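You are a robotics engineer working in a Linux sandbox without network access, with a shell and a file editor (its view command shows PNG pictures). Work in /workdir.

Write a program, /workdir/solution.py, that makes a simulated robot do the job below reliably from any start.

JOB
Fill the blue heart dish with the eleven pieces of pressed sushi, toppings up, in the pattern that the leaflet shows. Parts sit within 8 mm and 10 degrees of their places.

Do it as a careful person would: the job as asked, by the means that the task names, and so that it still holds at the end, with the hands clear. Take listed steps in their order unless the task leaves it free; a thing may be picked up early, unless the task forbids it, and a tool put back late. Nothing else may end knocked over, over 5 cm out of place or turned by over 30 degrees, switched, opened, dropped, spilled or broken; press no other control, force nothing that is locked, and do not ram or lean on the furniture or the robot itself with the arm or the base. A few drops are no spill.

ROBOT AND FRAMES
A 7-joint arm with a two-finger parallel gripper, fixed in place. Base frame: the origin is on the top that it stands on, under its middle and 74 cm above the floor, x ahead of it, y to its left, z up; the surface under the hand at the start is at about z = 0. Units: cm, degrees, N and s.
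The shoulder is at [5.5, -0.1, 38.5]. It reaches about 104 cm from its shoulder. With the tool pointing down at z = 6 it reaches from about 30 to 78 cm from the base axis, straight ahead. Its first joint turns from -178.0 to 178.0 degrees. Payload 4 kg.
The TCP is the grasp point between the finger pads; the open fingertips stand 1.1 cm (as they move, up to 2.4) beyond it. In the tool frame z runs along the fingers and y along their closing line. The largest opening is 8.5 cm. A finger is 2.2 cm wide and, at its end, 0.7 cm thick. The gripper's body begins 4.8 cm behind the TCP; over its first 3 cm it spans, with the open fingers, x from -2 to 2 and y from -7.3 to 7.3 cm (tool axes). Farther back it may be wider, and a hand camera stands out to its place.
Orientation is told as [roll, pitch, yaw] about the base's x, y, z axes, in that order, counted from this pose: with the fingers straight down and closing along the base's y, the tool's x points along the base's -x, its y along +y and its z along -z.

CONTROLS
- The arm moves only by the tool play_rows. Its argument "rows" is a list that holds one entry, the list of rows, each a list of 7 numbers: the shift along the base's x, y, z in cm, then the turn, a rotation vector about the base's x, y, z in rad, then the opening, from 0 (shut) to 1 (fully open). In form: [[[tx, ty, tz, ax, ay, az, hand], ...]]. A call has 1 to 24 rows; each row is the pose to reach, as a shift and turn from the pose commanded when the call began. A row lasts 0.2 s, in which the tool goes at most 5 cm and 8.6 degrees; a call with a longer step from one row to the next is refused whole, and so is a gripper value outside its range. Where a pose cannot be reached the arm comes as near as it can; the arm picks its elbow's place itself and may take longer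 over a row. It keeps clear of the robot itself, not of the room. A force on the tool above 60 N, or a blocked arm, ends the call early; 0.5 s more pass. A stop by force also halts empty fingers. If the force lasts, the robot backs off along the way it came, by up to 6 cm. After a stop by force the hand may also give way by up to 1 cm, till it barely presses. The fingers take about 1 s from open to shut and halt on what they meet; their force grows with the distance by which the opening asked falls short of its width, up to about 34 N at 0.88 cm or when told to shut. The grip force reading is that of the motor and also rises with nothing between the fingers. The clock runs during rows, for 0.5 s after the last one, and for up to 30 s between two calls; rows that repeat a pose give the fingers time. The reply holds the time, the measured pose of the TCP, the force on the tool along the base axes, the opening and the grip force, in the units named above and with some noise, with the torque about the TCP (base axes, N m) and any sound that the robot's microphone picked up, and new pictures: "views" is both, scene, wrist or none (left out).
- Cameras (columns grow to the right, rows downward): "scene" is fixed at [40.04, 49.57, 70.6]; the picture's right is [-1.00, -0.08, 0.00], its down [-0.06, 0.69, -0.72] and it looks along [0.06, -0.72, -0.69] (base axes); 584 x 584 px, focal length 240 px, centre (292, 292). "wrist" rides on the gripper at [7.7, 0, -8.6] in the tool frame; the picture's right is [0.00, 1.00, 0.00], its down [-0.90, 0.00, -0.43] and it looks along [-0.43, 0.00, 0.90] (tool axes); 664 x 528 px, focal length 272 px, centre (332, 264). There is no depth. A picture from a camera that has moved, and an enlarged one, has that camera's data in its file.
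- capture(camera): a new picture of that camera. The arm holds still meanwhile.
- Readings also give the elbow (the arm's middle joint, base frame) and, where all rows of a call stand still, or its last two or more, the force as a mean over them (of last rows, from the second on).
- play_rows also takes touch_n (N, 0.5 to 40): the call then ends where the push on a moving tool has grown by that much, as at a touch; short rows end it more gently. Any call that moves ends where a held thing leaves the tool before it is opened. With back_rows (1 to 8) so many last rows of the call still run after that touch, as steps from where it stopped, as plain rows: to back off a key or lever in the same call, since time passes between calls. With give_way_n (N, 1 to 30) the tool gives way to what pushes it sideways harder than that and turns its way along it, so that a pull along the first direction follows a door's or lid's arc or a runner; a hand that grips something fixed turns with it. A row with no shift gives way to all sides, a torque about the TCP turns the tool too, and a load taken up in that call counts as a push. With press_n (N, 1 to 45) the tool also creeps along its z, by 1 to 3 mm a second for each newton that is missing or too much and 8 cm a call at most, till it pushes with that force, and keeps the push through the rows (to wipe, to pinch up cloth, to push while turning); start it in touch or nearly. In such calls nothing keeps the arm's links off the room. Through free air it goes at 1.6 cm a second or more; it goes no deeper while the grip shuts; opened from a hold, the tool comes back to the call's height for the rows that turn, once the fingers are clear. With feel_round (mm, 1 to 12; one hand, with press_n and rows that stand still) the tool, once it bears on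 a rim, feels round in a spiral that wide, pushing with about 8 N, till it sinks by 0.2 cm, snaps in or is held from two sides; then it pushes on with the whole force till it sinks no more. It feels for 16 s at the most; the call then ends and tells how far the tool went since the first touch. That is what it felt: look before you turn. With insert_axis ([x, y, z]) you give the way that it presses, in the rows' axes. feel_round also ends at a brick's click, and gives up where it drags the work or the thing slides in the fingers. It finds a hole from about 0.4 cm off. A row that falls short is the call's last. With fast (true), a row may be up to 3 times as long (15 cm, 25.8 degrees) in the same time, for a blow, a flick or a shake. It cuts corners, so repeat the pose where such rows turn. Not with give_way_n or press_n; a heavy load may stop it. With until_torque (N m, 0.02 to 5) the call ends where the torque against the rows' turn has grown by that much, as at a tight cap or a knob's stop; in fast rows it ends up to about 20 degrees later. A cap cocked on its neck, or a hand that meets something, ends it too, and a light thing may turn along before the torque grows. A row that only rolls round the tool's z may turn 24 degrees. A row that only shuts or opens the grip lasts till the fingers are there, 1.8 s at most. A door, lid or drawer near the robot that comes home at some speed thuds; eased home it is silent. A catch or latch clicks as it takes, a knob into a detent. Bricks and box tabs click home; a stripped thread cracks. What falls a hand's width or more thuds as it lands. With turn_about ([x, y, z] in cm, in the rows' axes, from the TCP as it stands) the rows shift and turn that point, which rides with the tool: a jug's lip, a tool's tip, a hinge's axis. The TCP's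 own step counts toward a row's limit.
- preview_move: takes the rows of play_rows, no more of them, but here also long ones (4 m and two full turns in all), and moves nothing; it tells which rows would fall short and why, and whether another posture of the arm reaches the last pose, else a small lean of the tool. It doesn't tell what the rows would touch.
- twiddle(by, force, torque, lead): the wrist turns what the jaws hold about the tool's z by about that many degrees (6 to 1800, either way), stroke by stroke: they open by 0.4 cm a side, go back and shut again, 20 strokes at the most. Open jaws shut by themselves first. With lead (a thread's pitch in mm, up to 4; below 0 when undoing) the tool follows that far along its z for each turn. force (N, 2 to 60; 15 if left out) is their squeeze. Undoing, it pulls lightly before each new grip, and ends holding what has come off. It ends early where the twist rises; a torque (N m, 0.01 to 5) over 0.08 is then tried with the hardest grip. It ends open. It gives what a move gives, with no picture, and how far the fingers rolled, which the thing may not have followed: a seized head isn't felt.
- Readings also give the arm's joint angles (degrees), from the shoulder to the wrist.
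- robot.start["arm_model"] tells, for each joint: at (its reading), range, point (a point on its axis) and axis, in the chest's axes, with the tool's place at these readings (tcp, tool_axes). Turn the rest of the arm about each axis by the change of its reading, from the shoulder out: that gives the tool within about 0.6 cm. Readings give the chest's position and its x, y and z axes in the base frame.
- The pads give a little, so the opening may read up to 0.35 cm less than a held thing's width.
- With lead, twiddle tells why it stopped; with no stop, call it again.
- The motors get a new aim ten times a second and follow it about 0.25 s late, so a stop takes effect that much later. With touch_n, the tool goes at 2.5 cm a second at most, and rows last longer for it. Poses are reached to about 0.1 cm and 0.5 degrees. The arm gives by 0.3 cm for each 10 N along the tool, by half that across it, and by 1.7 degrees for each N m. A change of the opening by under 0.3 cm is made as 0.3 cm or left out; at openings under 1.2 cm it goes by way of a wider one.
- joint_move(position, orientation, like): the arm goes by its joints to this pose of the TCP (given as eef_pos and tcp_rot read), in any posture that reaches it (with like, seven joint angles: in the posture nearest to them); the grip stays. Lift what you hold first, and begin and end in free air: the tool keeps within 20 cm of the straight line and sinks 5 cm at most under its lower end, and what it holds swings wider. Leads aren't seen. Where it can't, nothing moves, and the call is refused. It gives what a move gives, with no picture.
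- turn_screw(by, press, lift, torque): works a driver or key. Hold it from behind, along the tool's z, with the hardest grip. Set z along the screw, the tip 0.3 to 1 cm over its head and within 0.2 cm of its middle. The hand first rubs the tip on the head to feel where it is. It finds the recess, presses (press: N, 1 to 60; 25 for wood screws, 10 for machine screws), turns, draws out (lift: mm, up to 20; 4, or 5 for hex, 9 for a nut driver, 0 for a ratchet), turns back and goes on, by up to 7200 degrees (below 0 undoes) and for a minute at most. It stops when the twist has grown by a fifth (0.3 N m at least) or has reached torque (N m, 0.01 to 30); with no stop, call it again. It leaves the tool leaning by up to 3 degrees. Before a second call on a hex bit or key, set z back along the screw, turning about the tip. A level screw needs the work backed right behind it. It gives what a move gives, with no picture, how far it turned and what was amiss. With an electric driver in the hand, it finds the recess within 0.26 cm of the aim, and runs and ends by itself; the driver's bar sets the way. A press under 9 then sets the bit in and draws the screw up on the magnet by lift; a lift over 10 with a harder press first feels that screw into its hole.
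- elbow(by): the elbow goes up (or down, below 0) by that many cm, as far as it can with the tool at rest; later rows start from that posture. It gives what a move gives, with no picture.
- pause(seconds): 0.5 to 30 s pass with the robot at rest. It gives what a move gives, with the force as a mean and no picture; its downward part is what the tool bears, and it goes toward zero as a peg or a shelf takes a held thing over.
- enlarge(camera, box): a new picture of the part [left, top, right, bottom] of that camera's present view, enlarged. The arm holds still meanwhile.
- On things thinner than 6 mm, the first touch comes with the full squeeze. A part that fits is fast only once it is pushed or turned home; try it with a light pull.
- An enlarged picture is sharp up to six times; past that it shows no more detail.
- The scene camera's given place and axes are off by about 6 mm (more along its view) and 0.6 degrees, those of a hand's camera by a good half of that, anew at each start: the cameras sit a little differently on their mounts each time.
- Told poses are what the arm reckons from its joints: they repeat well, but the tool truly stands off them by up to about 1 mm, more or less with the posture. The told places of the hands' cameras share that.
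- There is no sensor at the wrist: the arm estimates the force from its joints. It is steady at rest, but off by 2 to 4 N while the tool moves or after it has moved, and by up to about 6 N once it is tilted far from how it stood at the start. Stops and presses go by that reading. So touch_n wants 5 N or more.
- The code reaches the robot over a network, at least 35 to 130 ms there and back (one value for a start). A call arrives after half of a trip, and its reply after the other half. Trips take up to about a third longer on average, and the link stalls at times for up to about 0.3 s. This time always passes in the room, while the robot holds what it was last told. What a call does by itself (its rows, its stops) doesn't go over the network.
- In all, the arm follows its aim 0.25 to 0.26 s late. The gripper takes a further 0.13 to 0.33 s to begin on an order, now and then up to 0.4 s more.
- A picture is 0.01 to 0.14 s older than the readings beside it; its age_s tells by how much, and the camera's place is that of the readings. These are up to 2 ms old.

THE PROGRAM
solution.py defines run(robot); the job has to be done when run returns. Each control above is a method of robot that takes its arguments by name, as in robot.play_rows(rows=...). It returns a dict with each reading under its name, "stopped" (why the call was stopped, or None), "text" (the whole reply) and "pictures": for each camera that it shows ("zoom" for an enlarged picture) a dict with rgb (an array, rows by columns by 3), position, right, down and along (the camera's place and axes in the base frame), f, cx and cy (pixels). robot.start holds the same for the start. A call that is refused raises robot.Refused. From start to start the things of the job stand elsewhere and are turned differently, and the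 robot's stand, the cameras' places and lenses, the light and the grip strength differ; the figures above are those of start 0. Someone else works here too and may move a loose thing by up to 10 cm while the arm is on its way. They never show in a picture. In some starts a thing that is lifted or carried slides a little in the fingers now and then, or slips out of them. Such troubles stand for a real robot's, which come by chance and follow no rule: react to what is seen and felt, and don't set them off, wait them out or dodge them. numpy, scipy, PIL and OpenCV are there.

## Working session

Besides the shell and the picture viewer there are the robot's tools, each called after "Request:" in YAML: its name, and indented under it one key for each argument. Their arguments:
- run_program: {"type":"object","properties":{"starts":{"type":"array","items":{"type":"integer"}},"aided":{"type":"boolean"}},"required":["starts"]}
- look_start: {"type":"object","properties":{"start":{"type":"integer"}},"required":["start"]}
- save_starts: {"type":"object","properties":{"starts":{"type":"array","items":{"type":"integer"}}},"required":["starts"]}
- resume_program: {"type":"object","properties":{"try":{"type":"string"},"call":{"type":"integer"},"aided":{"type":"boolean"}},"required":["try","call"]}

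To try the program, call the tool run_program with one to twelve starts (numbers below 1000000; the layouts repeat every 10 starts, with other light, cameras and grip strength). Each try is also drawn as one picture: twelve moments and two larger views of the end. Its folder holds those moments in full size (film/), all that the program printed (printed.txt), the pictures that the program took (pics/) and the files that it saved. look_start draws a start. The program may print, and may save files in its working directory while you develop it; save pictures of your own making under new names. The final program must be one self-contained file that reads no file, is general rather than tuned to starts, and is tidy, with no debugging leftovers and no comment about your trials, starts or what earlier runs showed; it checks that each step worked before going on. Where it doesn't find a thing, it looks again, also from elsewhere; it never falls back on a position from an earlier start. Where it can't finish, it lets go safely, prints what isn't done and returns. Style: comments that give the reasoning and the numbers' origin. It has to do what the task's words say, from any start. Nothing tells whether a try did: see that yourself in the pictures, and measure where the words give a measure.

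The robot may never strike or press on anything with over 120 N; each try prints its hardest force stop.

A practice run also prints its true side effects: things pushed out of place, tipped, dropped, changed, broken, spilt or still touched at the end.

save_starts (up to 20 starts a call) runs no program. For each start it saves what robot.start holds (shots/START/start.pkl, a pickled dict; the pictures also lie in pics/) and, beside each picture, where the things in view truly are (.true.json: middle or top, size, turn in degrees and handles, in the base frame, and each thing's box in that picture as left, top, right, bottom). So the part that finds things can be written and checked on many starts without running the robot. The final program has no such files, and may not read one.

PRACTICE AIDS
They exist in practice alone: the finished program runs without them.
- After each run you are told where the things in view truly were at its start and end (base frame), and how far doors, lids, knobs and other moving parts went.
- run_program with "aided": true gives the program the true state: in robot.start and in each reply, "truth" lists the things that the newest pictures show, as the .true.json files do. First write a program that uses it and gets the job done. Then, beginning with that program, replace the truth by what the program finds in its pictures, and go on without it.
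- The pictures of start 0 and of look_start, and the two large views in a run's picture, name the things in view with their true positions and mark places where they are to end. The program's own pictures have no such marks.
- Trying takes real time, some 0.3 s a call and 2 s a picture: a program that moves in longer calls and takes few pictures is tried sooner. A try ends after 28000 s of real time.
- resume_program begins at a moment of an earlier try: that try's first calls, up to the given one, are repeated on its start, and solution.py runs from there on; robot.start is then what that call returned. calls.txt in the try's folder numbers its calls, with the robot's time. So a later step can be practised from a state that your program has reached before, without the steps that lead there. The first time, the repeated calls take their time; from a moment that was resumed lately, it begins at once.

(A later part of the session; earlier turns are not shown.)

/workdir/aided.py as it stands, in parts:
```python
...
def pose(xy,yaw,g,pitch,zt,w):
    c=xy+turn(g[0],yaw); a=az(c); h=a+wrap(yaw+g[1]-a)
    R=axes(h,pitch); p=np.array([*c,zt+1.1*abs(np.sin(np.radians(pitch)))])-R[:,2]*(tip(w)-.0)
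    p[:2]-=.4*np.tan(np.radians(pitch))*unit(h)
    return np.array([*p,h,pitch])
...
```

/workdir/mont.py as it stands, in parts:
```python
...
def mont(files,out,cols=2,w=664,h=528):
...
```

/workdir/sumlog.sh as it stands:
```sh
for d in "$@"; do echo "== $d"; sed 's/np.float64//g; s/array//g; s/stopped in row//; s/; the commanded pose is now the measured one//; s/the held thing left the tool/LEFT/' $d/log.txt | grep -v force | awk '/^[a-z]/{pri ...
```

```bash
cd /workdir
cat mont.py; ls runs/007_start3/pics | head -30; python3 - <<'EOF'
import json
for l in open('/workdir/runs/007_start3/truth.jsonl'):
    d=json.loads(l); print(d['tag'],end='; ')
EOF
bash sumlog.sh runs/007_start* | grep -i -E "==|lost|left|moved" | cut -c1-220
```

```text
import sys,cv2,numpy as np
def mont(files,out,cols=2,w=664,h=528):
    ims=[]
    for f in files:
        im=cv2.imread(f) if isinstance(f,str) else f
        s=min(w/im.shape[1],h/im.shape[0])
        im=cv2.resize(im,None,fx=s,fy=s,interpolation=cv2.INTER_AREA if s<1 else cv2.INTER_CUBIC)
        c=np.zeros((h,w,3),np.uint8);c[:im.shape[0],:im.shape[1]]=im[:h,:w]
        if isinstance(f,str): cv2.putText(c,f.split('/')[-1][:-4],(3,14),0,.5,(0,255,255),1)
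        ims.append(c)
    while len(ims)%cols: ims.append(np.zeros((h,w,3),np.uint8))
    cv2.imwrite(out,np.vstack([np.hstack(ims[i:i+cols]) for i in range(0,len(ims),cols)]))
if __name__=='__main__':
    cols=int(sys.argv[1]);w=int(sys.argv[2]);mont(sys.argv[3:],'m.png',cols,w,int(w*528/664))
000_scene.json
000_scene.png
000_wrist.json
000_wrist.png
002_wrist.json
002_wrist.png
003_wrist.json
003_wrist.png
004_wrist.json
004_wrist.png
007_zoom.json
007_zoom.png
008_wrist.json
008_wrist.png
010_zoom.json
010_zoom.png
016_zoom.json
016_zoom.png
022_zoom.json
022_zoom.png
023_wrist.json
023_wrist.png
024_zoom.json
024_zoom.png
030_zoom.json
030_zoom.png
036_zoom.json
036_zoom.png
037_wrist.json
037_wrist.png
full; full; full; dish; full; pre salmon; hover salmon; dish; full; pre salmon; hover salmon; dish; full; pre tuna; hover tuna; dish; full; pre tuna; hover tuna; dish; full; pre cucumber; hover cucumber; dish; full; pre cucumber; hover cucumber; dish; full; pre radish; hover radish; dish; full; full; full; pre nori; hover nori; dish; full; pre egg; hover egg; dish; full; pre egg; hover egg; dish; full; pre radish; hover radish; dish; == runs/007_start0
tuna h135 p0: STOP 57.8 6: LEFT 3.87 0.0 h 0.2 [10.94 27.34] -3.74 32.0 0 LOST {'name': 'tuna sushi fan' 'centre': [45.8 11.2 1.6] 'size': [4.7 4.7 2.3] 'yaw': -43.0 'tilt': [{'name': 'tuna sushi fan' 'centre': [10.5 -42
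== runs/007_start2
salmon h135 p0: STOP 17.4 3: LEFT 4.01 5.1 STOP 18.3 3: LEFT 4.69 1.3 h 1.4 [ 0.07 -0.18] -0.04 0.0 0 placed [-0.11 0.09] 0.0 0 [0.8 3.1]
tuna h135 p0: STOP 50.9 3: LEFT 4.15 20.3 STOP 52.7 3: LEFT 4.83 0.1 h 0.1 [-17.26 -20.8 ] -3.74 -54.0 0 LOST {'name': 'tuna sushi fan' 'centre': [19.4 -34.2 1.6] 'size': [4.7 4.7 2.3] 'yaw': -137.0 'tilt [{'name': 'tuna
cucumber h0 p4: STOP 101.4 3: LEFT 2.89 0.0 h 1.0 [-0.08 -0.03] -0.04 -1.0 0 placed [0.04 0.11] 0.0 23 [0.7 5.4]
radish h90 p2: STOP 118.9 3: LEFT 2.99 0.0 h 1.7 [ 0.05 -0.02] -0.02 0.0 0 placed [0.12 0.03] 0.0 0 [0.8 3.1]
nori h180 p0: STOP 136.3 3: LEFT 2.86 0.0 h 0.3 [1.32 0.11] -0.31 -1.0 43 LOST {'name': 'nori sushi square' 'centre': [34.5 -6.1 5.0] 'size': [3.1 3.1 2.3] 'yaw': -174.0 'ti [{'name': 'nori sushi square' 'centre': [36.3 
egg h90 p0: STOP 166.8 3: LEFT 2.65 0.1 h 1.1 [ 0.02 -0.11] -0.01 0.0 0 placed [0.01 0.02] 0.0 0 [3.1 5.4]
radish h180 p0: STOP 184.7 3: LEFT 2.99 7.3 STOP 186.6 3: LEFT 2.69 1.5 h 1.2 [ 0.2 -0.2] -0.01 0.0 0 placed [ 1.71 -0.01] -2.0 90 [0.7 3.8]
== runs/007_start3
salmon h135 p0: STOP 17.4 3: LEFT 3.96 0.8 h 1.2 [-0.03 -0.06] 0.06 1.0 0 placed [-0.06 0.16] 1.0 0 [0.8 3.1]
salmon h-30 p14: STOP 33.6 3: LEFT 4.88 0.0 h 2.9 [0.02 0.1 ] -0.06 0.0 0 placed [-0.06 -0.39] -1.0 0 [0.8 3.1]
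cucumber h180 p0: STOP 84.2 3: LEFT 2.64 0.1 h 0.7 [ 0.01 -0.05] -0.21 0.0 1 placed [-0.06 0.01] 0.0 0 [0.8 3.1]
nori h180 p0: MOVED {'name': 'nori sushi square' 'centre': [56.0 19.4 1.6] 'size': [3.1 3.1 2.3] 'yaw': -137.0 't MOVED {'name': 'nori sushi square' 'centre': [52.7 21.4 1.6] 'size': [3.1 3.1 2.3] 'yaw': -136.0 't h 3.5 
== runs/007_start4
salmon h135 p0: STOP 18.5 3: LEFT 4.6 0.5 h 2.7 [-0.03 -0.07] 0.06 -1.0 0 placed [-0.06 0.21] -2.0 0 [0.8 3.1]
tuna h135 p0: STOP 53.2 3: LEFT 4.0 1.4 h 1.3 [0.01 0.05] 0.06 0.0 0 placed [-0.09 -0.07] -1.0 0 [0.8 3.1]
radish h90 p0: STOP 118.0 3: LEFT 2.64 0.1 h 0.0 [ -4.3  -21.22] -3.71 -71.0 0 LOST {'name': 'radish sushi square' 'centre': [28.2 -25.3 1.6] 'size': [3.1 3.1 2.3] 'yaw': -138.0 [{'name': 'radish sushi square' 'centre': 
egg h180 p0: STOP 150.2 3: LEFT 2.56 0.1 h 0.0 [-16.11 -11.44] -3.71 37.0 0 LOST {'name': 'egg sushi square' 'centre': [22.0 -20.4 1.6] 'size': [3.1 3.1 2.3] 'yaw': -120.0 'ti [{'name': 'egg sushi square' 'centre': [45.6
egg h90 p0: STOP 164.8 3: LEFT 2.59 0.0 h 0.2 [ 5.68 20.96] -3.71 -80.0 0 LOST {'name': 'egg sushi square' 'centre': [45.6 16.5 1.6] 'size': [3.1 3.1 2.3] 'yaw': -147.0 'til [{'name': 'egg sushi square' 'centre': [45.6 1
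== runs/007_start5
salmon h135 p0: MOVED {'name': 'salmon sushi fan' 'centre': [60.3 8.1 1.6] 'size': [4.7 4.7 2.3] 'yaw': -123.0 'til h 3.2 [-0.05 -0. ] -0.04 0.0 0 placed [0.02 0.15] -1.0 0 [0.8 3.1]
nori h180 p0: STOP 129.2 3: LEFT 2.69 3.1 h 3.2 [-0.1  -0.02] -0.01 0.0 0 placed [0.03 0.1 ] 0.0 0 [0.8 3.1]
== runs/007_start6
salmon h135 p0: STOP 16.3 3: LEFT 4.0 2.7 h 3.0 [ 0.05 -0. ] 0.06 0.0 0 placed [0.02 0.15] 1.0 0 [0.8 3.1]
cucumber h0 p2: h 3.0 [0.01 0.02] -0.02 0.0 0 STOP 104.2 4: LEFT 2.67 3.1 placed [-0.02 0.01] -1.0 24 [0.7 5.4]
radish h90 p4: STOP 114.5 3: LEFT 2.67 3.2 h 2.4 [0.07 0.06] -0.04 0.0 0 placed [ 0.03 -0.04] 0.0 0 [0.8 3.1]
== runs/007_start7
tuna h135 p0: h 0.1 [-19.12 -23.2 ] -3.74 -38.0 0 LOST {'name': 'tuna sushi fan' 'centre': [18.8 -34.7 1.6] 'size': [4.7 4.7 2.3] 'yaw': -128.0 'tilt [{'name': 'tuna sushi fan' 'centre': [18.8 -34.7 1.6] 'size': [4.7 4.7
nori h180 p0: STOP 131.4 3: LEFT 2.56 0.1 h 1.0 [-0.04 0.04] -0.11 0.0 0 placed [0.06 0.06] 1.0 0 [0.8 3.1]
== runs/007_start8
salmon h135 p0: STOP 17.6 3: LEFT 4.87 0.1 h 2.7 [-0.02 0.05] -0.04 0.0 0 placed [-0.04 0.18] 1.0 0 [0.8 3.1]
== runs/007_start9
salmon h135 p0: STOP 17.4 3: LEFT 4.4 8.9 h 2.8 [ 0.13 -0.06] -0.24 3.0 0 placed [-0.13 0.14] 2.0 0 [0.8 3.1]
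tuna h135 p0: STOP 53.5 3: LEFT 3.97 0.6 h 1.3 [0.08 0.1 ] 0.16 1.0 0 placed [ 0. -0.02] 1.0 0 [0.8 3.1]
cucumber h180 p0: STOP 85.7 3: LEFT 2.64 0.0 h 0.0 [17.98 18.1 ] -3.71 129.0 0 LOST {'name': 'cucumber sushi bar' 'centre': [51.4 11.4 1.6] 'size': [6.4 3.1 2.3] 'yaw': -136.0 't [{'name': 'cucumber sushi bar' 'centre': 
```

```bash
cd /workdir && python3 mont.py 3 560 runs/007_start3/pics/003_wrist.png runs/007_start3/pics/004_wrist.png runs/007_start3/pics/002_wrist.png runs/007_start3/pics/010_zoom.png runs/007_start3/pics/016_zoom.png $(ls runs/007_start3/pics/*zoom.png | tail -1)
```

```text
(no output)
```

View /workdir/m.png

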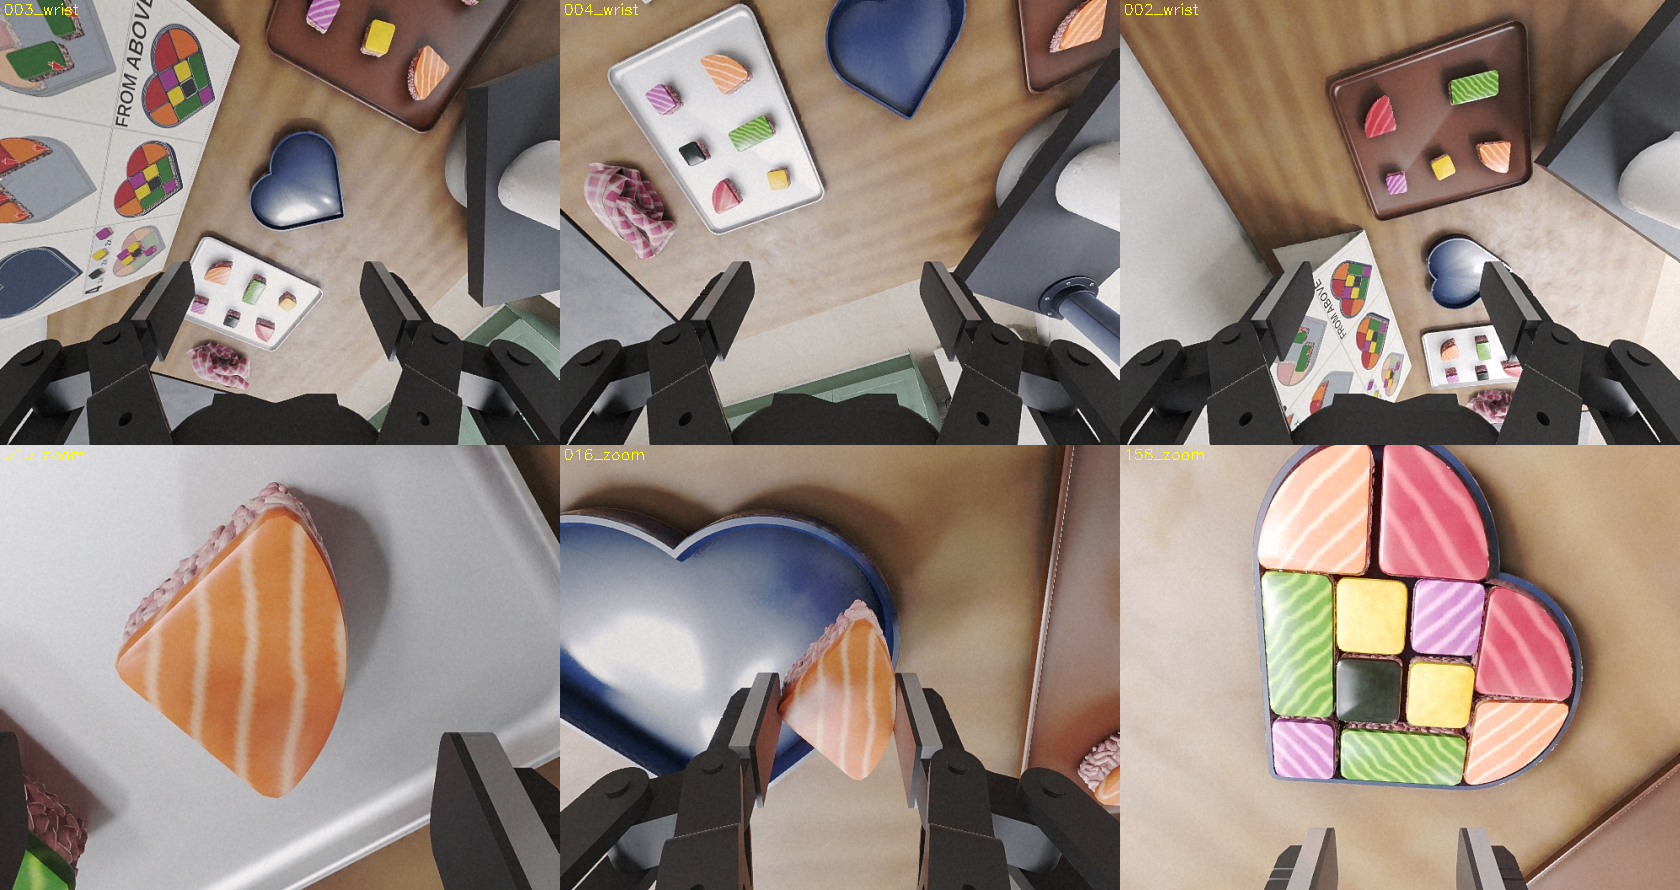

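```bash
cd /workdir && F=""; for s in 0 2 4 5 6 7 8 9; do F="$F $(ls runs/007_start$s/pics/*zoom.png | tail -1) runs/007_start$s/pics/004_wrist.png"; done; python3 mont.py 4 440 $F
```

```text
[ WARN:0@0.031] global loadsave.cpp:275 findDecoder imread_('runs/007_start0/pics/004_wrist.png'): can't open/read file: check file path/integrity
Traceback (most recent call last):
  File "/workdir/mont.py", line 14, in <module>
    cols=int(sys.argv[1]);w=int(sys.argv[2]);mont(sys.argv[3:],'m.png',cols,w,int(w*528/664))
                                             ~~~~^^^^^^^^^^^^^^^^^^^^^^^^^^^^^^^^^^^^^^^^^^^^
  File "/workdir/mont.py", line 6, in mont
    s=min(w/im.shape[1],h/im.shape[0])
            ^^^^^^^^
AttributeError: 'NoneType' object has no attribute 'shape'
```

View /workdir/m.png

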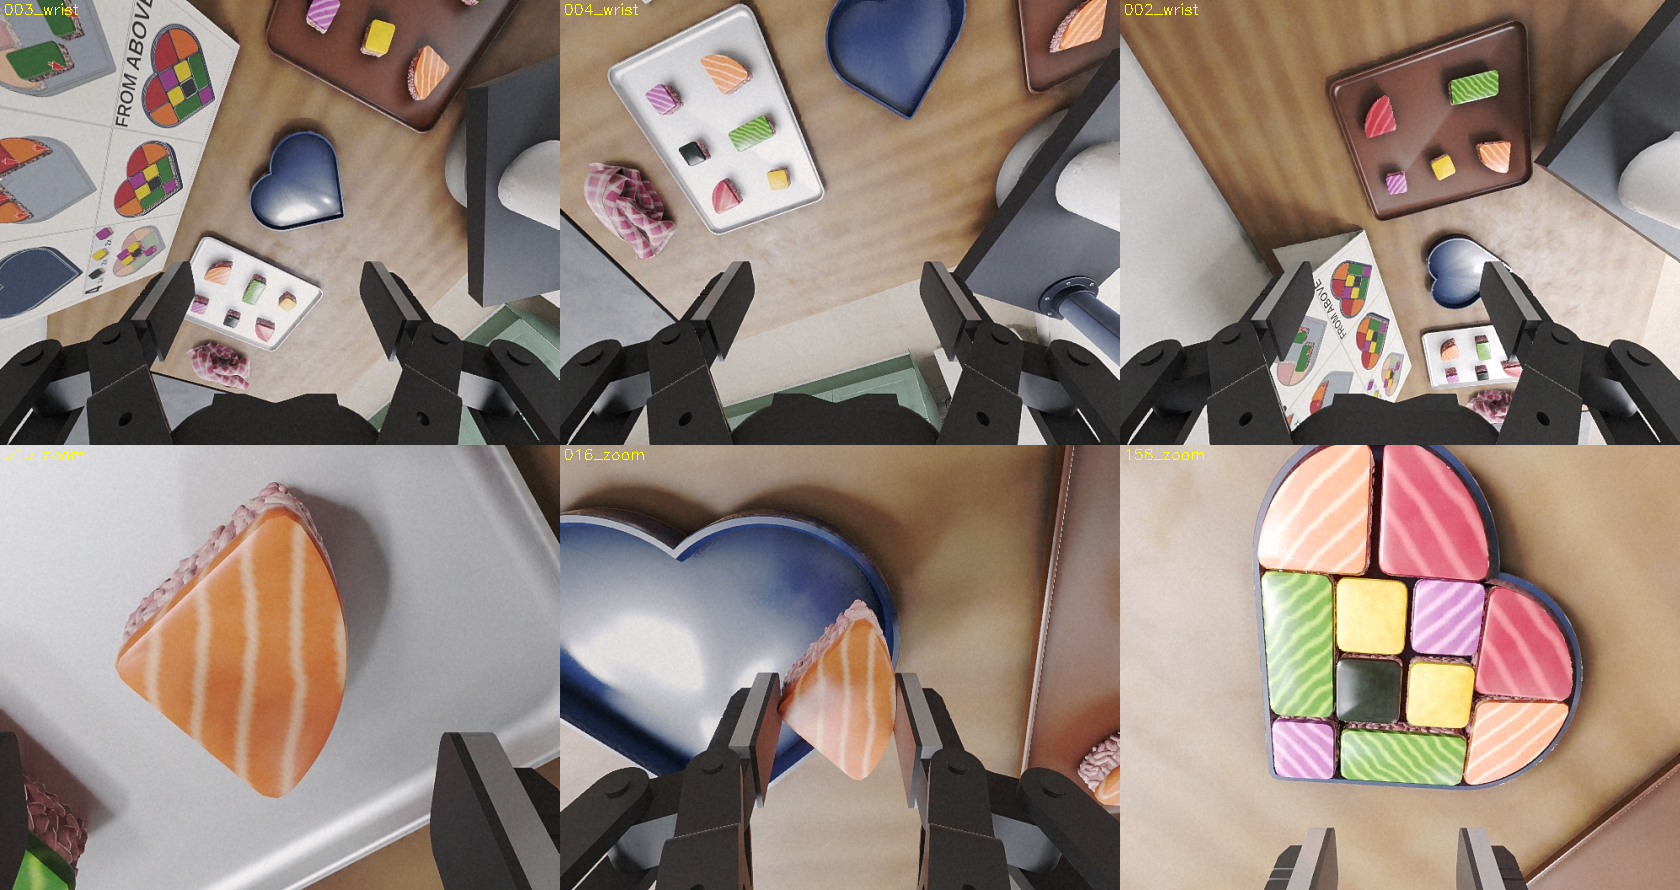

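```bash
cd /workdir && F=""; for s in 0 2 4 5 6 7 8 9; do F="$F $(ls runs/007_start$s/pics/*zoom.png | tail -1) $(ls runs/007_start$s/pics/*wrist.png | sed -n 3p)"; done; python3 mont.py 4 420 $F
```

```text
(no output)
```

View /workdir/m.png

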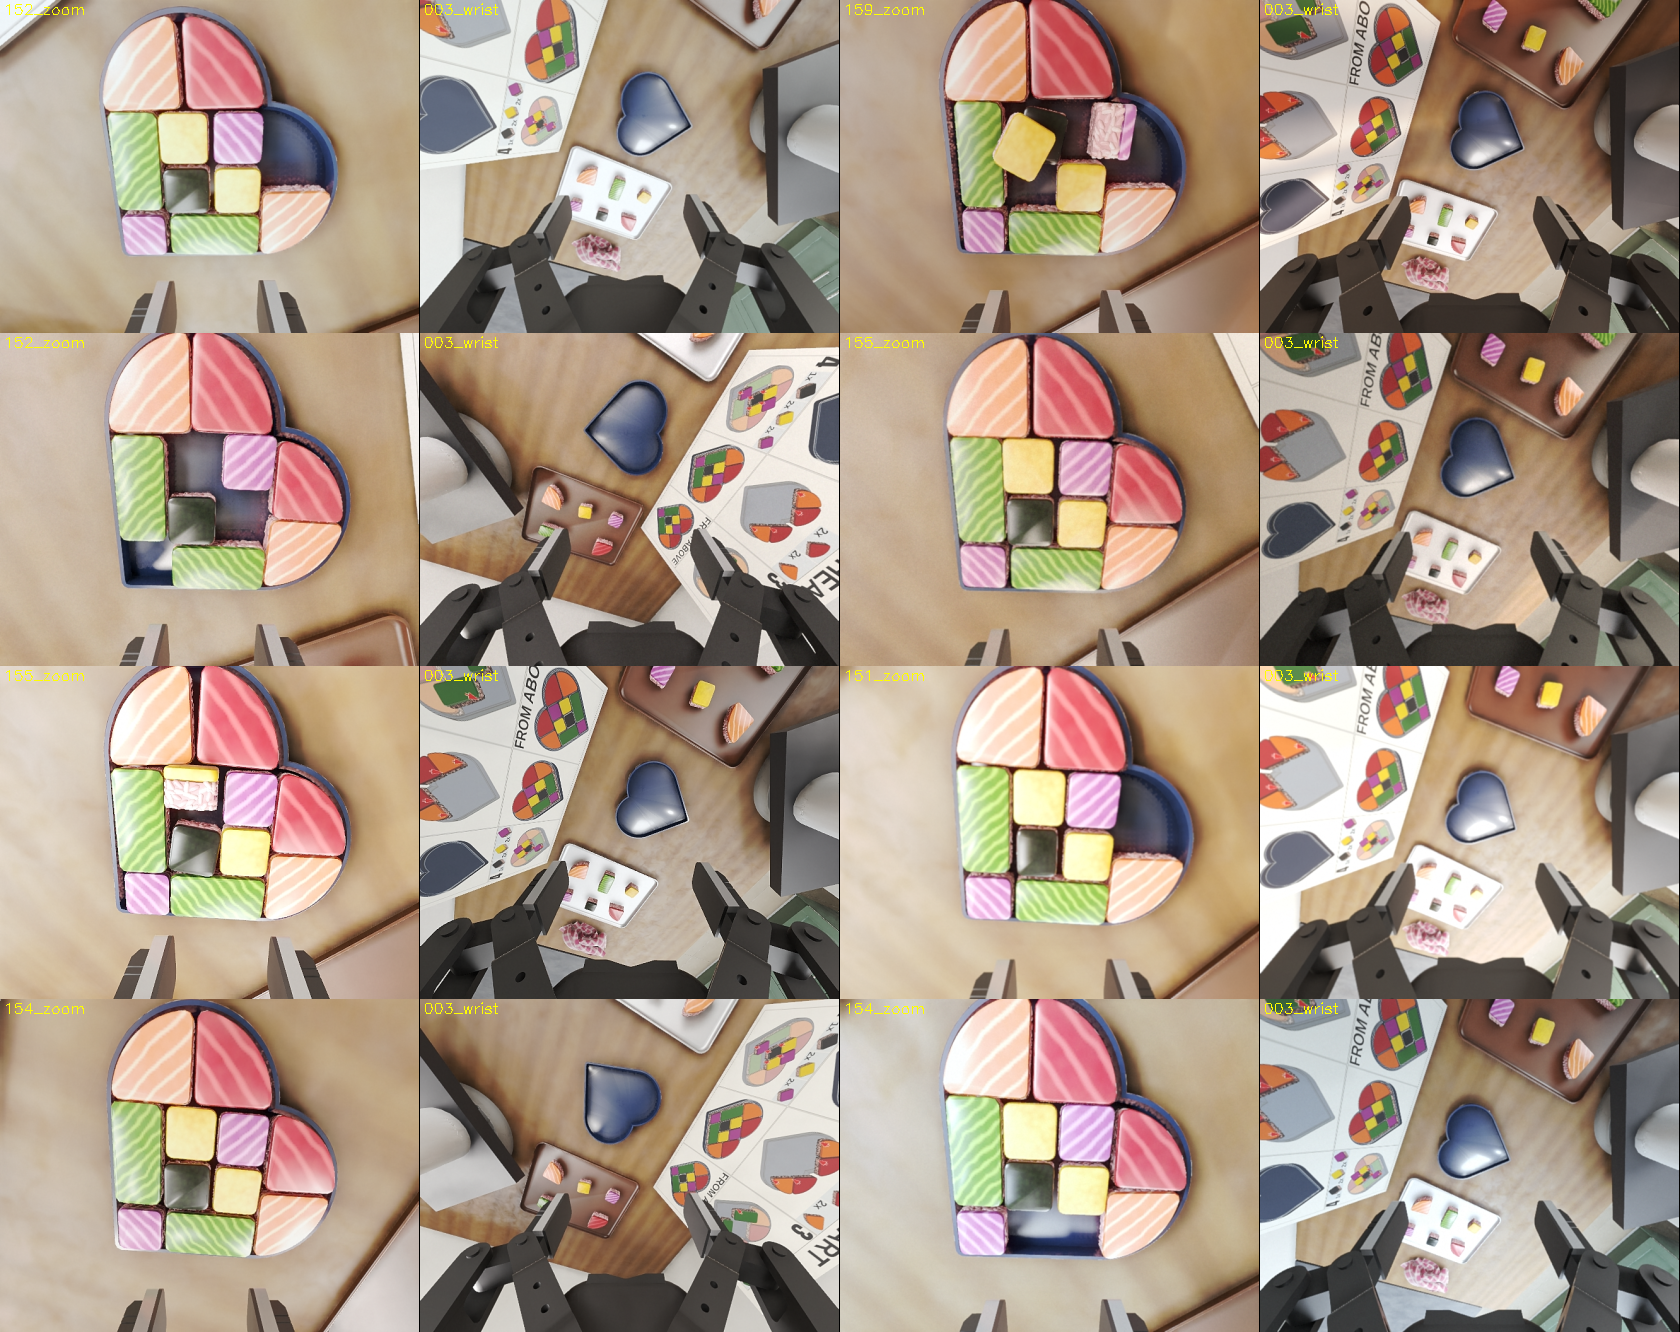

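```bash
cd /workdir && cat runs/007_start3/pics/010_zoom.json; echo; cat > data.py <<'EOF'
import json,glob,cv2,numpy as np
def load(run):
    T=[json.loads(l) for l in open(run+'/truth.jsonl')]
    out=[];k=0
    for f in sorted(glob.glob(run+'/pics/*.json'),key=lambda f:int(f.split('/')[-1].split('_')[0])):
        if '/000_' in f or 'true' in f: continue
        c=json.load(open(f)); 
        if k>=len(T): break
        t=T[k]; k+=1
        assert np.allclose(t['pos'],c['position'],atol=.02),(f,t['pos'],c)
        c['file']=f[:-5]+'.png'; c.update(tag=t['tag'],truth=t['truth'],eef=t['eef'],rot=t['rot'],gap=t['gap']); out.append(c)
    return out
def rgb(c):
    c=dict(c); c['rgb']=cv2.imread(c['file'])[...,::-1].copy(); return c
RUNS=['runs/006_start1']+sorted(glob.glob('runs/007_*'))+sorted(glob.glob('runs/012_*'))
EOF
python3 - <<'EOF'
from data import *
import collections
S=collections.defaultdict(list)
for r in RUNS:
    for c in load(r):
        im=rgb(c)['rgb'].astype(np.float32)
        A=np.array([c['right'],c['down'],c['along']]);C=np.array(c['position'])
        def pr(P):
            q=(P-C)@A.T; return q[:,:2]/q[:,2:]*c['f']+[c['cx'],c['cy']]
        for t in c['truth']:
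            n=t['name']
            if not any(k in n for k in('fan','bar','square')) or t['tilt']>5: continue
            P=np.array([*t['centre'][:2],t['foot_top_z'][1]])
            ang=np.degrees(np.arctan2(np.linalg.norm(P[:2]-C[:2]),C[2]-P[2]))
            g=np.array([[x,y,0] for x in np.linspace(-.7,.7,7) for y in np.linspace(-.7,.7,7)])
            uv=pr(P+g)
            if ang>45 or uv.min()<2 or uv[:,0].max()>im.shape[1]-2 or uv[:,1].max()>im.shape[0]-2: continue
            if c['f']<280 and uv[:,1].max()>300 or c['tag'][:5]=='hover' and P[2]<4: continue
            m=np.median(im[uv[:,1].astype(int),uv[:,0].astype(int)],0)
            h=cv2.cvtColor(m[None,None]/255,cv2.COLOR_RGB2HSV)[0,0]
            S[n.split()[0],'dish' if c['tag']=='dish' else 'full' if c['tag']=='full' else 'zoom'].append([(h[0]+100)%360-100,h[1],h[2]])
np.set_printoptions(precision=2,suppress=True,linewidth=200)
for k in sorted(S):
    a=np.array(S[k]); print(k,len(a),*[np.percentile(a[:,i],[.5,3,50,97,99.5]).round(2 if i else 0) for i in range(3)])
EOF
```

```text
{"position": [63.37, 6.04, 16.58], "right": [0.0872, -0.9962, -0.0006], "down": [-0.898, -0.0788, 0.4329], "along": [-0.4313, -0.0373, -0.9015], "f": 946.2, "cx": 281.6, "cy": 215.4, "age_s": 0.021}
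('cucumber', 'dish') 132 [63. 72. 83. 96. 98.] [0.13 0.16 0.29 0.44 0.5 ] [0.59 0.69 0.85 1.   1.  ]
('cucumber', 'full') 85 [74. 74. 82. 95. 98.] [0.06 0.16 0.49 0.6  0.62] [0.52 0.55 0.73 0.84 0.92]
('cucumber', 'zoom') 50 [ 64.  68.  84. 109. 126.] [0.02 0.05 0.41 0.56 0.6 ] [0.49 0.58 0.76 0.96 1.  ]
('egg', 'dish') 56 [44. 44. 56. 62. 63.] [0.04 0.06 0.22 0.44 0.46] [0.88 0.88 0.98 1.   1.  ]
('egg', 'full') 131 [40. 43. 49. 60. 60.] [0.15 0.21 0.52 0.71 0.74] [0.79 0.81 0.95 1.   1.  ]
('egg', 'zoom') 54 [40. 42. 48. 59. 60.] [0.2  0.22 0.41 0.68 0.7 ] [0.69 0.73 0.92 1.   1.  ]
('nori', 'dish') 49 [ 44.  46.  72. 120. 127.] [0.1  0.11 0.16 0.43 0.6 ] [0.25 0.26 0.38 0.77 0.88]
('nori', 'full') 62 [ 45.  45.  78. 201. 206.] [0.02 0.02 0.15 0.24 0.27] [0.14 0.15 0.24 0.55 0.64]
('nori', 'zoom') 25 [ 38.  39.  80. 169. 178.] [0.02 0.02 0.13 0.25 0.26] [0.14 0.14 0.22 0.7  0.72]
('radish', 'dish') 67 [-72. -71. -48. -31. -30.] [0.02 0.07 0.2  0.27 0.27] [0.77 0.78 0.91 1.   1.  ]
('radish', 'full') 116 [-80. -70. -49. -35. -29.] [0.07 0.14 0.25 0.38 0.41] [0.61 0.67 0.79 0.97 1.  ]
('radish', 'zoom') 53 [-73. -72. -48. -23. -21.] [0.03 0.06 0.21 0.37 0.39] [0.58 0.62 0.82 0.97 0.99]
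('salmon', 'dish') 231 [16. 17. 22. 55. 60.] [0.01 0.04 0.23 0.36 0.37] [0.86 0.87 0.98 1.   1.  ]
('salmon', 'full') 114 [10. 14. 25. 32. 43.] [0.06 0.13 0.41 0.58 0.65] [0.69 0.77 0.92 1.   1.  ]
('salmon', 'zoom') 40 [12. 13. 24. 30. 32.] [0.02 0.1  0.37 0.62 0.63] [0.71 0.75 0.91 1.   1.  ]
('tuna', 'dish') 194 [-13. -12.  -6.  -2.  -2.] [0.43 0.46 0.52 0.61 0.63] [0.76 0.77 0.87 1.   1.  ]
('tuna', 'full') 81 [-12.  -9.  -3.   1.   1.] [0.18 0.22 0.57 0.69 0.71] [0.69 0.71 0.8  0.99 1.  ]
('tuna', 'zoom') 51 [-13. -11.  -3.   1.   2.] [0.18 0.25 0.49 0.61 0.63] [0.72 0.73 0.85 0.97 0.99]
```

```bash
cd /workdir && python3 - <<'EOF'
from data import *
from mont import mont
L=[]
for r in RUNS:
    for c in load(r):
        if c['tag'][:3] not in('pre','hov'): continue
        im=rgb(c)['rgb'].astype(np.float32)
        A=np.array([c['right'],c['down'],c['along']]);C=np.array(c['position'])
        ts=[t for t in c['truth'] if c['tag'].split()[1] in t['name']]
        if not ts: continue
        t=min(ts,key=lambda t:np.linalg.norm(np.subtract(t['centre'],c['eef'])))
        if np.linalg.norm(np.subtract(t['centre'][:2],c['eef'][:2]))>2.5: continue
        g=np.array([[x,y,0] for x in np.linspace(-.7,.7,7) for y in np.linspace(-.7,.7,7)])+[*t['centre'][:2],t['foot_top_z'][1]]
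        q=(g-C)@A.T; uv=(q[:,:2]/q[:,2:]*c['f']+[c['cx'],c['cy']]).astype(int)
        m=np.median(im[uv[:,1],uv[:,0]],0)
        L.append((c['tag'],(m.max()-m.min())/m.max() if 'nori' not in c['tag'] else 1-m.max()/255,c['file']))
F=[]
for k in ('salmon','tuna','cucumber','radish','egg','nori'):
    for p in('pre ','hover '):
        F+=[x[2] for x in sorted([l for l in L if l[0]==p+k],key=lambda l:l[1])[:1]]
mont(F,'m.png',4,420,334)
EOF
```

```text
(no output)
```

View /workdir/m.png

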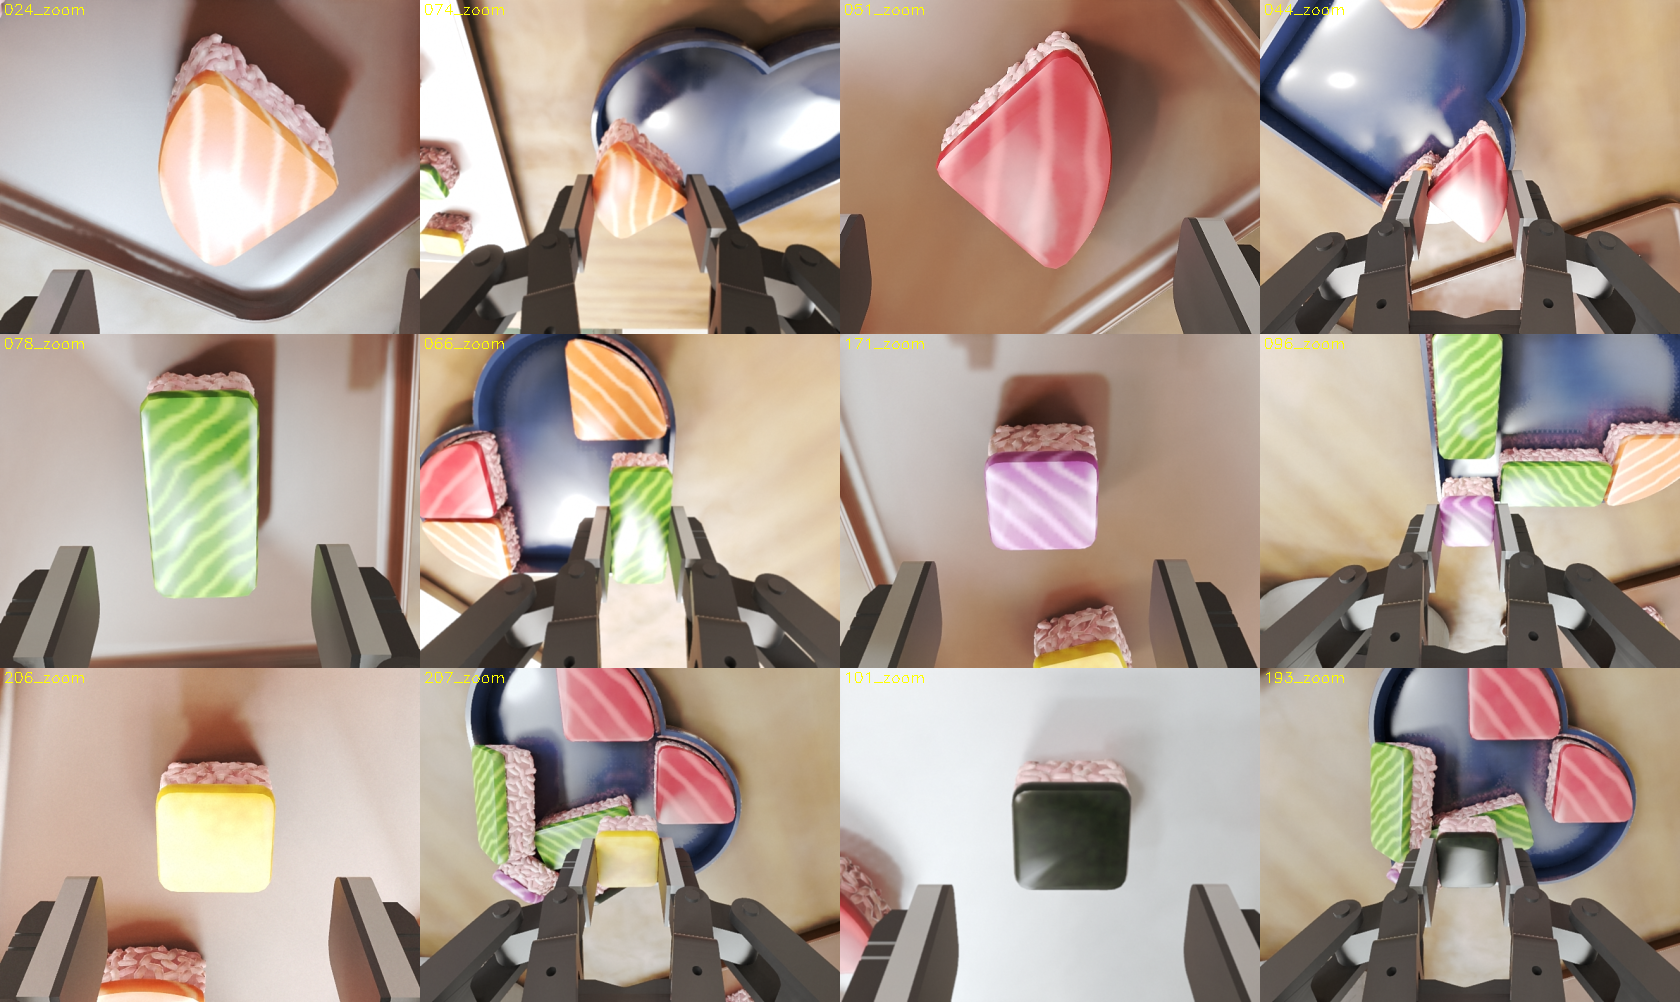

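```bash
cd /workdir && cat > vision.py <<'EOF'
import cv2
import numpy as np
from scipy.ndimage import gaussian_filter1d, maximum_filter
from scipy.spatial.transform import Rotation

HEIGHT, SLAB, RIM_Z = 2.3, 0.6, 2.1
SHAPE = dict(salmon="fan", tuna="fan", cucumber="bar", radish="square", egg="square", nori="square")
PERIOD = dict(fan=360, bar=180, square=90, dish=360)

def unit(deg):
    a = np.radians(deg)
    return np.stack([np.cos(a), np.sin(a)], -1)

def wrap(deg, period=360):
    return (deg + period / 2) % period - period / 2

def turn(v, deg):
    c, s = unit(deg)
    return np.asarray(v, float) @ np.array([[c, s], [-s, c]])

def resample(line, step):
    line = np.vstack([line, line[:1]])
    way = np.r_[0, np.cumsum(np.linalg.norm(np.diff(line, axis=0), axis=1))]
    at = np.linspace(0, way[-1], int(way[-1] / step), endpoint=False)
    points = np.stack([np.interp(at, way, line[:, k]) for k in (0, 1)], 1)
    along = np.roll(points, -1, 0) - np.roll(points, 1, 0)
    return points, turn(along / np.linalg.norm(along, axis=1, keepdims=True), -90)

def rounded(core, radius):
    out = unit(np.arange(0.5, 360))
    return resample(core[np.argmax(out @ core.T, 1)] + radius * out, 0.15)

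def heart():
    lobe = [9.9, 4.95] + 5.52 * unit(np.linspace(-90, 84.2, 90))
    return resample(np.vstack([[-0.57, -0.57], lobe, lobe[::-1, ::-1]]) - 6.5, 0.25)

CORNERS = np.array([[1, 1], [-1, 1], [-1, -1], [1, -1]])
OUTLINE = dict(
    square=rounded(CORNERS * [1.1, 1.1], 0.45),
    bar=rounded(CORNERS * [2.75, 1.1], 0.45),
    fan=rounded(np.vstack([[-1.9, -1.9], -2.45 + 4.4 * unit(np.linspace(7.2, 82.8, 40))]), 0.45),
    dish=heart())

def place(points, pose, drop=0.0):
    """pose = x,y,top z,yaw,tilt about x, tilt about y"""
    local = np.c_[turn(points, pose[3]), np.zeros(len(points)) - drop]
    return pose[:3] + Rotation.from_rotvec([pose[4], pose[5], 0], degrees=True).apply(local)

class View:
    def __init__(self, picture, mount):
        self.picture, self.mount = picture, mount
        self.rgb = np.asarray(picture["rgb"], np.float32) / 255
        self.lab = cv2.cvtColor(self.rgb, cv2.COLOR_RGB2Lab)
        self.f = picture["f"]
        self.centre = np.array([picture["cx"], picture["cy"]]) + OFFS
        self.told = np.array([picture["right"], picture["down"], picture["along"]])
        self.eye = np.array(picture["position"], float)

    def project(self, points, mount=None):
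        mount = self.mount if mount is None else mount
        q = (points - self.eye) @ self.told.T - mount[:3]
        q = q + np.cross(np.radians(mount[3:]), q)
        return self.centre + self.f * q[..., :2] / np.maximum(q[..., 2:], 1e-3)

    def clear(self, pixels):
        h, w = self.rgb.shape[:2]
        return ((pixels > 1) & (pixels < [w - 2, h - 2])).all(-1)

    def scale(self, point):
        return self.f / ((point - self.eye) @ self.told[2])
OFFS=-0.5

def lookup(image, pixels):
    pixels = np.asarray(pixels, np.float32)
    return cv2.remap(image, pixels, None, cv2.INTER_LINEAR, borderMode=cv2.BORDER_REPLICATE)

def blueness(lab):
    return 2 * np.clip(6 - lab[..., 2:], 0, 22)

CELL = 0.15
def search(view, shape, middle, half, z, most=12):
    n = int((half + np.abs(OUTLINE[shape][0]).max() * 1.3) / CELL) + 3
    ticks = np.arange(-n, n + 1) * CELL
    grid = np.stack([*np.meshgrid(middle[0] + ticks, middle[1] + ticks), np.full((2 * n + 1,) * 2, z)], -1)
    pixels = view.project(grid)
    image = cv2.GaussianBlur(view.lab, (0, 0), max(0.5, 0.5 * CELL * view.f / (view.eye[2] - z)))
    flat = lookup(image, pixels)
    if shape == "dish":
        flat = blueness(flat)
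    gx, gy = (np.atleast_3d(cv2.Sobel(flat, -1, k, 1 - k)) / 8 for k in (1, 0))
    field = np.stack([(gx * gx - gy * gy).sum(2), 2 * (gx * gy).sum(2)], -1)
    field *= (view.clear(pixels) / (np.linalg.norm(field, axis=2) + 2.5 ** 2))[..., None].astype(np.float32)
    field = cv2.GaussianBlur(field, (0, 0), 0.8)
    points, normals = OUTLINE[shape]
    r = int(np.linalg.norm(points, axis=1).max() / CELL) + 1
    yaws = np.arange(0, PERIOD[shape], 3 if shape == "dish" else 6)
    scores = []
    for yaw in yaws:
        stamp = np.zeros((2 * r + 1, 2 * r + 1, 2), np.float32)
        col, row = (np.round(turn(points, yaw) / CELL).astype(int) + r).T
        np.add.at(stamp, (row, col), unit(2 * (np.degrees(np.arctan2(normals[:, 1], normals[:, 0])) + yaw)) / len(points))
        scores.append(cv2.matchTemplate(field, stamp, cv2.TM_CCORR))
    best, which = np.max(scores, 0), np.argmax(scores, 0)
    rows, cols = np.nonzero((best == maximum_filter(best, 9)) & (best > 0.2))
    order = np.argsort(-best[rows, cols])[:most]
    return [(best[i, j], np.array([*grid[i + r, j + r], yaws[which[i, j]], 0, 0])) for i, j in zip(rows[order], cols[order])]

def colour(view, shape, pose):
    points = OUTLINE[shape][0]
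    middle = points.mean(0)
    inner = np.vstack([middle + k * (points - middle) for k in (0.3, 0.55, 0.8)])
    pixels = view.project(place(inner, pose))
    rgb = lookup(view.rgb, pixels[None])[0]
    keep = rgb.max(1) <= max(0.97, np.percentile(rgb.max(1), 25))
    mean = rgb[keep].mean(0)
    hue, sat, value = cv2.cvtColor(mean[None, None], cv2.COLOR_RGB2HSV)[0, 0]
    return wrap(hue - 80) + 80, sat, np.percentile(rgb.max(1), 25)
EOF
cat > ev1.py <<'EOF'
from data import *
from vision import *
import time
T=[];F=[]
for r in RUNS[:10]:
    for c in load(r)[:3]:
        v=View(rgb(c),np.zeros(6)); t0=time.time()
        tr=[t for t in c['truth']]
        for shape in ('fan','bar','square','dish'):
            z=2.1 if shape=='dish' else 2.7
            cand=search(v,shape,v.eye[:2],30,z,30)
            ts=[t for t in tr if (shape if shape!='dish' else 'heart dish') in t['name']]
            used=set()
            for t in ts:
                xy=np.array(t['centre'][:2])
                if shape=='dish': xy=xy-7.68*unit(t['yaw']+90)+turn([6.5,6.5],t['yaw']+45)
                ang=np.degrees(np.arctan2(np.linalg.norm(xy-v.eye[:2]),v.eye[2]-z)); px=v.project(np.array([*xy,z]))
                m=[(i,s,p) for i,(s,p) in enumerate(cand) if np.linalg.norm(p[:2]-xy)<1.3]
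                used|={x[0] for x in m}
                mg=60 if shape=='dish' else 25
                if ang>36 or px[1]>300 or px[1]<mg or not mg<px[0]<664-mg: continue
                if m: i,s,p=m[0]; T.append((shape,t['name'].split()[0],s,i,ang,wrap(p[3]-t['yaw']-(45 if shape=='dish' else 0),PERIOD[shape]),c['file'],colour(v,shape,p)))
                else: T.append((shape,t['name'].split()[0],0,-1,ang,0,c['file'],None))
            F+=[(shape,s,p,c['file'],colour(v,shape,p)) for i,(s,p) in enumerate(cand) if i not in used]
print(time.time()-t0)
np.set_printoptions(precision=2,suppress=True,linewidth=200)
for k in sorted({t[1] for t in T}):
    a=[t for t in T if t[1]==k]; print(k,len(a),np.percentile([t[2] for t in a],[0,10,50,100]),'yaw',np.abs([t[5] for t in a]).max(),'rank',max(t[3] for t in a),np.min([t[7] for t in a if t[7]],0),np.max([t[7] for t in a if t[7]],0))
for sh in ('fan','bar','square','dish'):
    a=sorted([f for f in F if f[0]==sh],key=lambda f:-f[1])[:6]
    for f in a: print(sh,round(float(f[1]),2),f[2][:4],f[3][5:],np.array(f[4]))
EOF
python3 ev1.py
```

```text
7.9877073764801025
cucumber 19 [0.74 0.78 0.87 0.91] yaw 3.0 rank 0 [78.77  0.3   0.52] [95.91  0.56  0.87]
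egg 29 [0.76 0.86 0.89 0.93] yaw 3.0 rank 0 [44.54  0.24  0.79] [58.17  0.74  1.  ]
heart 12 [0.59 0.61 0.81 0.87] yaw 2.0 rank 0 [218.56   0.07   0.37] [235.06   0.36   0.64]
nori 10 [0.75 0.75 0.79 0.81] yaw 4.0 rank 1 [55.42  0.06  0.16] [178.22   0.16   0.32]
radish 20 [0.59 0.64 0.72 0.86] yaw 5.0 rank 3 [-70.44   0.21   0.69] [-35.07   0.35   0.94]
salmon 28 [0.68 0.73 0.8  0.87] yaw 3.0 rank 1 [23.18  0.25  0.8 ] [34.29  0.52  0.99]
tuna 20 [0.72 0.8  0.82 0.89] yaw 6.0 rank 1 [-12.91   0.29   0.71] [0.32 0.67 0.98]
fan 0.69 [ 63.33 -14.21   2.7  270.  ] 006_start1/pics/003_wrist.png [15.07  0.65  0.7 ]
fan 0.66 [ 43.61 -30.66   2.7  282.  ] 007_start4/pics/005_wrist.png [7.03 0.51 0.68]
fan 0.65 [ 54.13 -20.56   2.7  276.  ] 007_start5/pics/003_wrist.png [10.17  0.57  0.58]
fan 0.64 [ 54.37 -21.77   2.7  276.  ] 007_start7/pics/003_wrist.png [-4.63  0.49  0.78]
fan 0.64 [ 64.14 -14.9    2.7  270.  ] 007_start3/pics/003_wrist.png [11.47  0.6   0.62]
fan 0.62 [ 45.07 -30.47   2.7  258.  ] 007_start7/pics/003_wrist.png [5.3  0.48 0.72]
bar 0.74 [ 58.99 -37.     2.7  168.  ] 007_start6/pics/003_wrist.png [105.35   0.41   0.41]
bar 0.7 [ 45.6  -25.62   2.7   18.  ] 006_start1/pics/002_wrist.png [64.56  0.39  0.58]
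bar 0.7 [ 45.75 -25.76   2.7   18.  ] 007_start3/pics/002_wrist.png [79.8   0.36  0.4 ]
bar 0.7 [ 53.27 -16.84   2.7  174.  ] 007_start4/pics/003_wrist.png [83.46  0.21  0.49]
bar 0.7 [ 62.13 -34.91   2.7  174.  ] 006_start1/pics/003_wrist.png [99.13  0.45  0.48]
bar 0.68 [ 44.68 -26.87   2.7   18.  ] 007_start2/pics/002_wrist.png [63.32  0.47  0.32]
square 0.72 [ 41.22 -29.09   2.7   12.  ] 007_start9/pics/002_wrist.png [127.85   0.38   0.51]
square 0.7 [ 42.   -26.87   2.7   12.  ] 007_start6/pics/002_wrist.png [112.71   0.38   0.47]
square 0.7 [ 40.51 -28.29   2.7   12.  ] 007_start5/pics/005_wrist.png [103.47   0.38   0.37]
square 0.7 [ 40.94 -28.92   2.7   12.  ] 007_start7/pics/002_wrist.png [100.67   0.38   0.56]
square 0.69 [ 46.91 -27.29   2.7    0.  ] 007_start9/pics/003_wrist.png [20.69  0.59  0.77]
square 0.68 [ 44.1  -26.07   2.7   18.  ] 006_start1/pics/002_wrist.png [86.61  0.37  0.6 ]
dish 0.43 [ 33.73  -5.04   2.1  150.  ] 007_start8/pics/002_wrist.png [227.37   0.25   0.51]
dish 0.43 [ 35.66  -6.44   2.1  177.  ] 007_start9/pics/003_wrist.png [219.36   0.23   0.55]
dish 0.42 [ 35.94  -3.5    2.1  354.  ] 007_start3/pics/003_wrist.png [229.46   0.09   0.54]
dish 0.42 [35.29 -7.9   2.1  96.  ] 007_start6/pics/003_wrist.png [229.35   0.13   0.43]
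dish 0.42 [33.34 -3.1   2.1   3.  ] 007_start6/pics/003_wrist.png [228.55   0.08   0.55]
dish 0.42 [ 32.64  -6.2    2.1  171.  ] 007_start3/pics/003_wrist.png [227.89   0.14   0.5 ]
```

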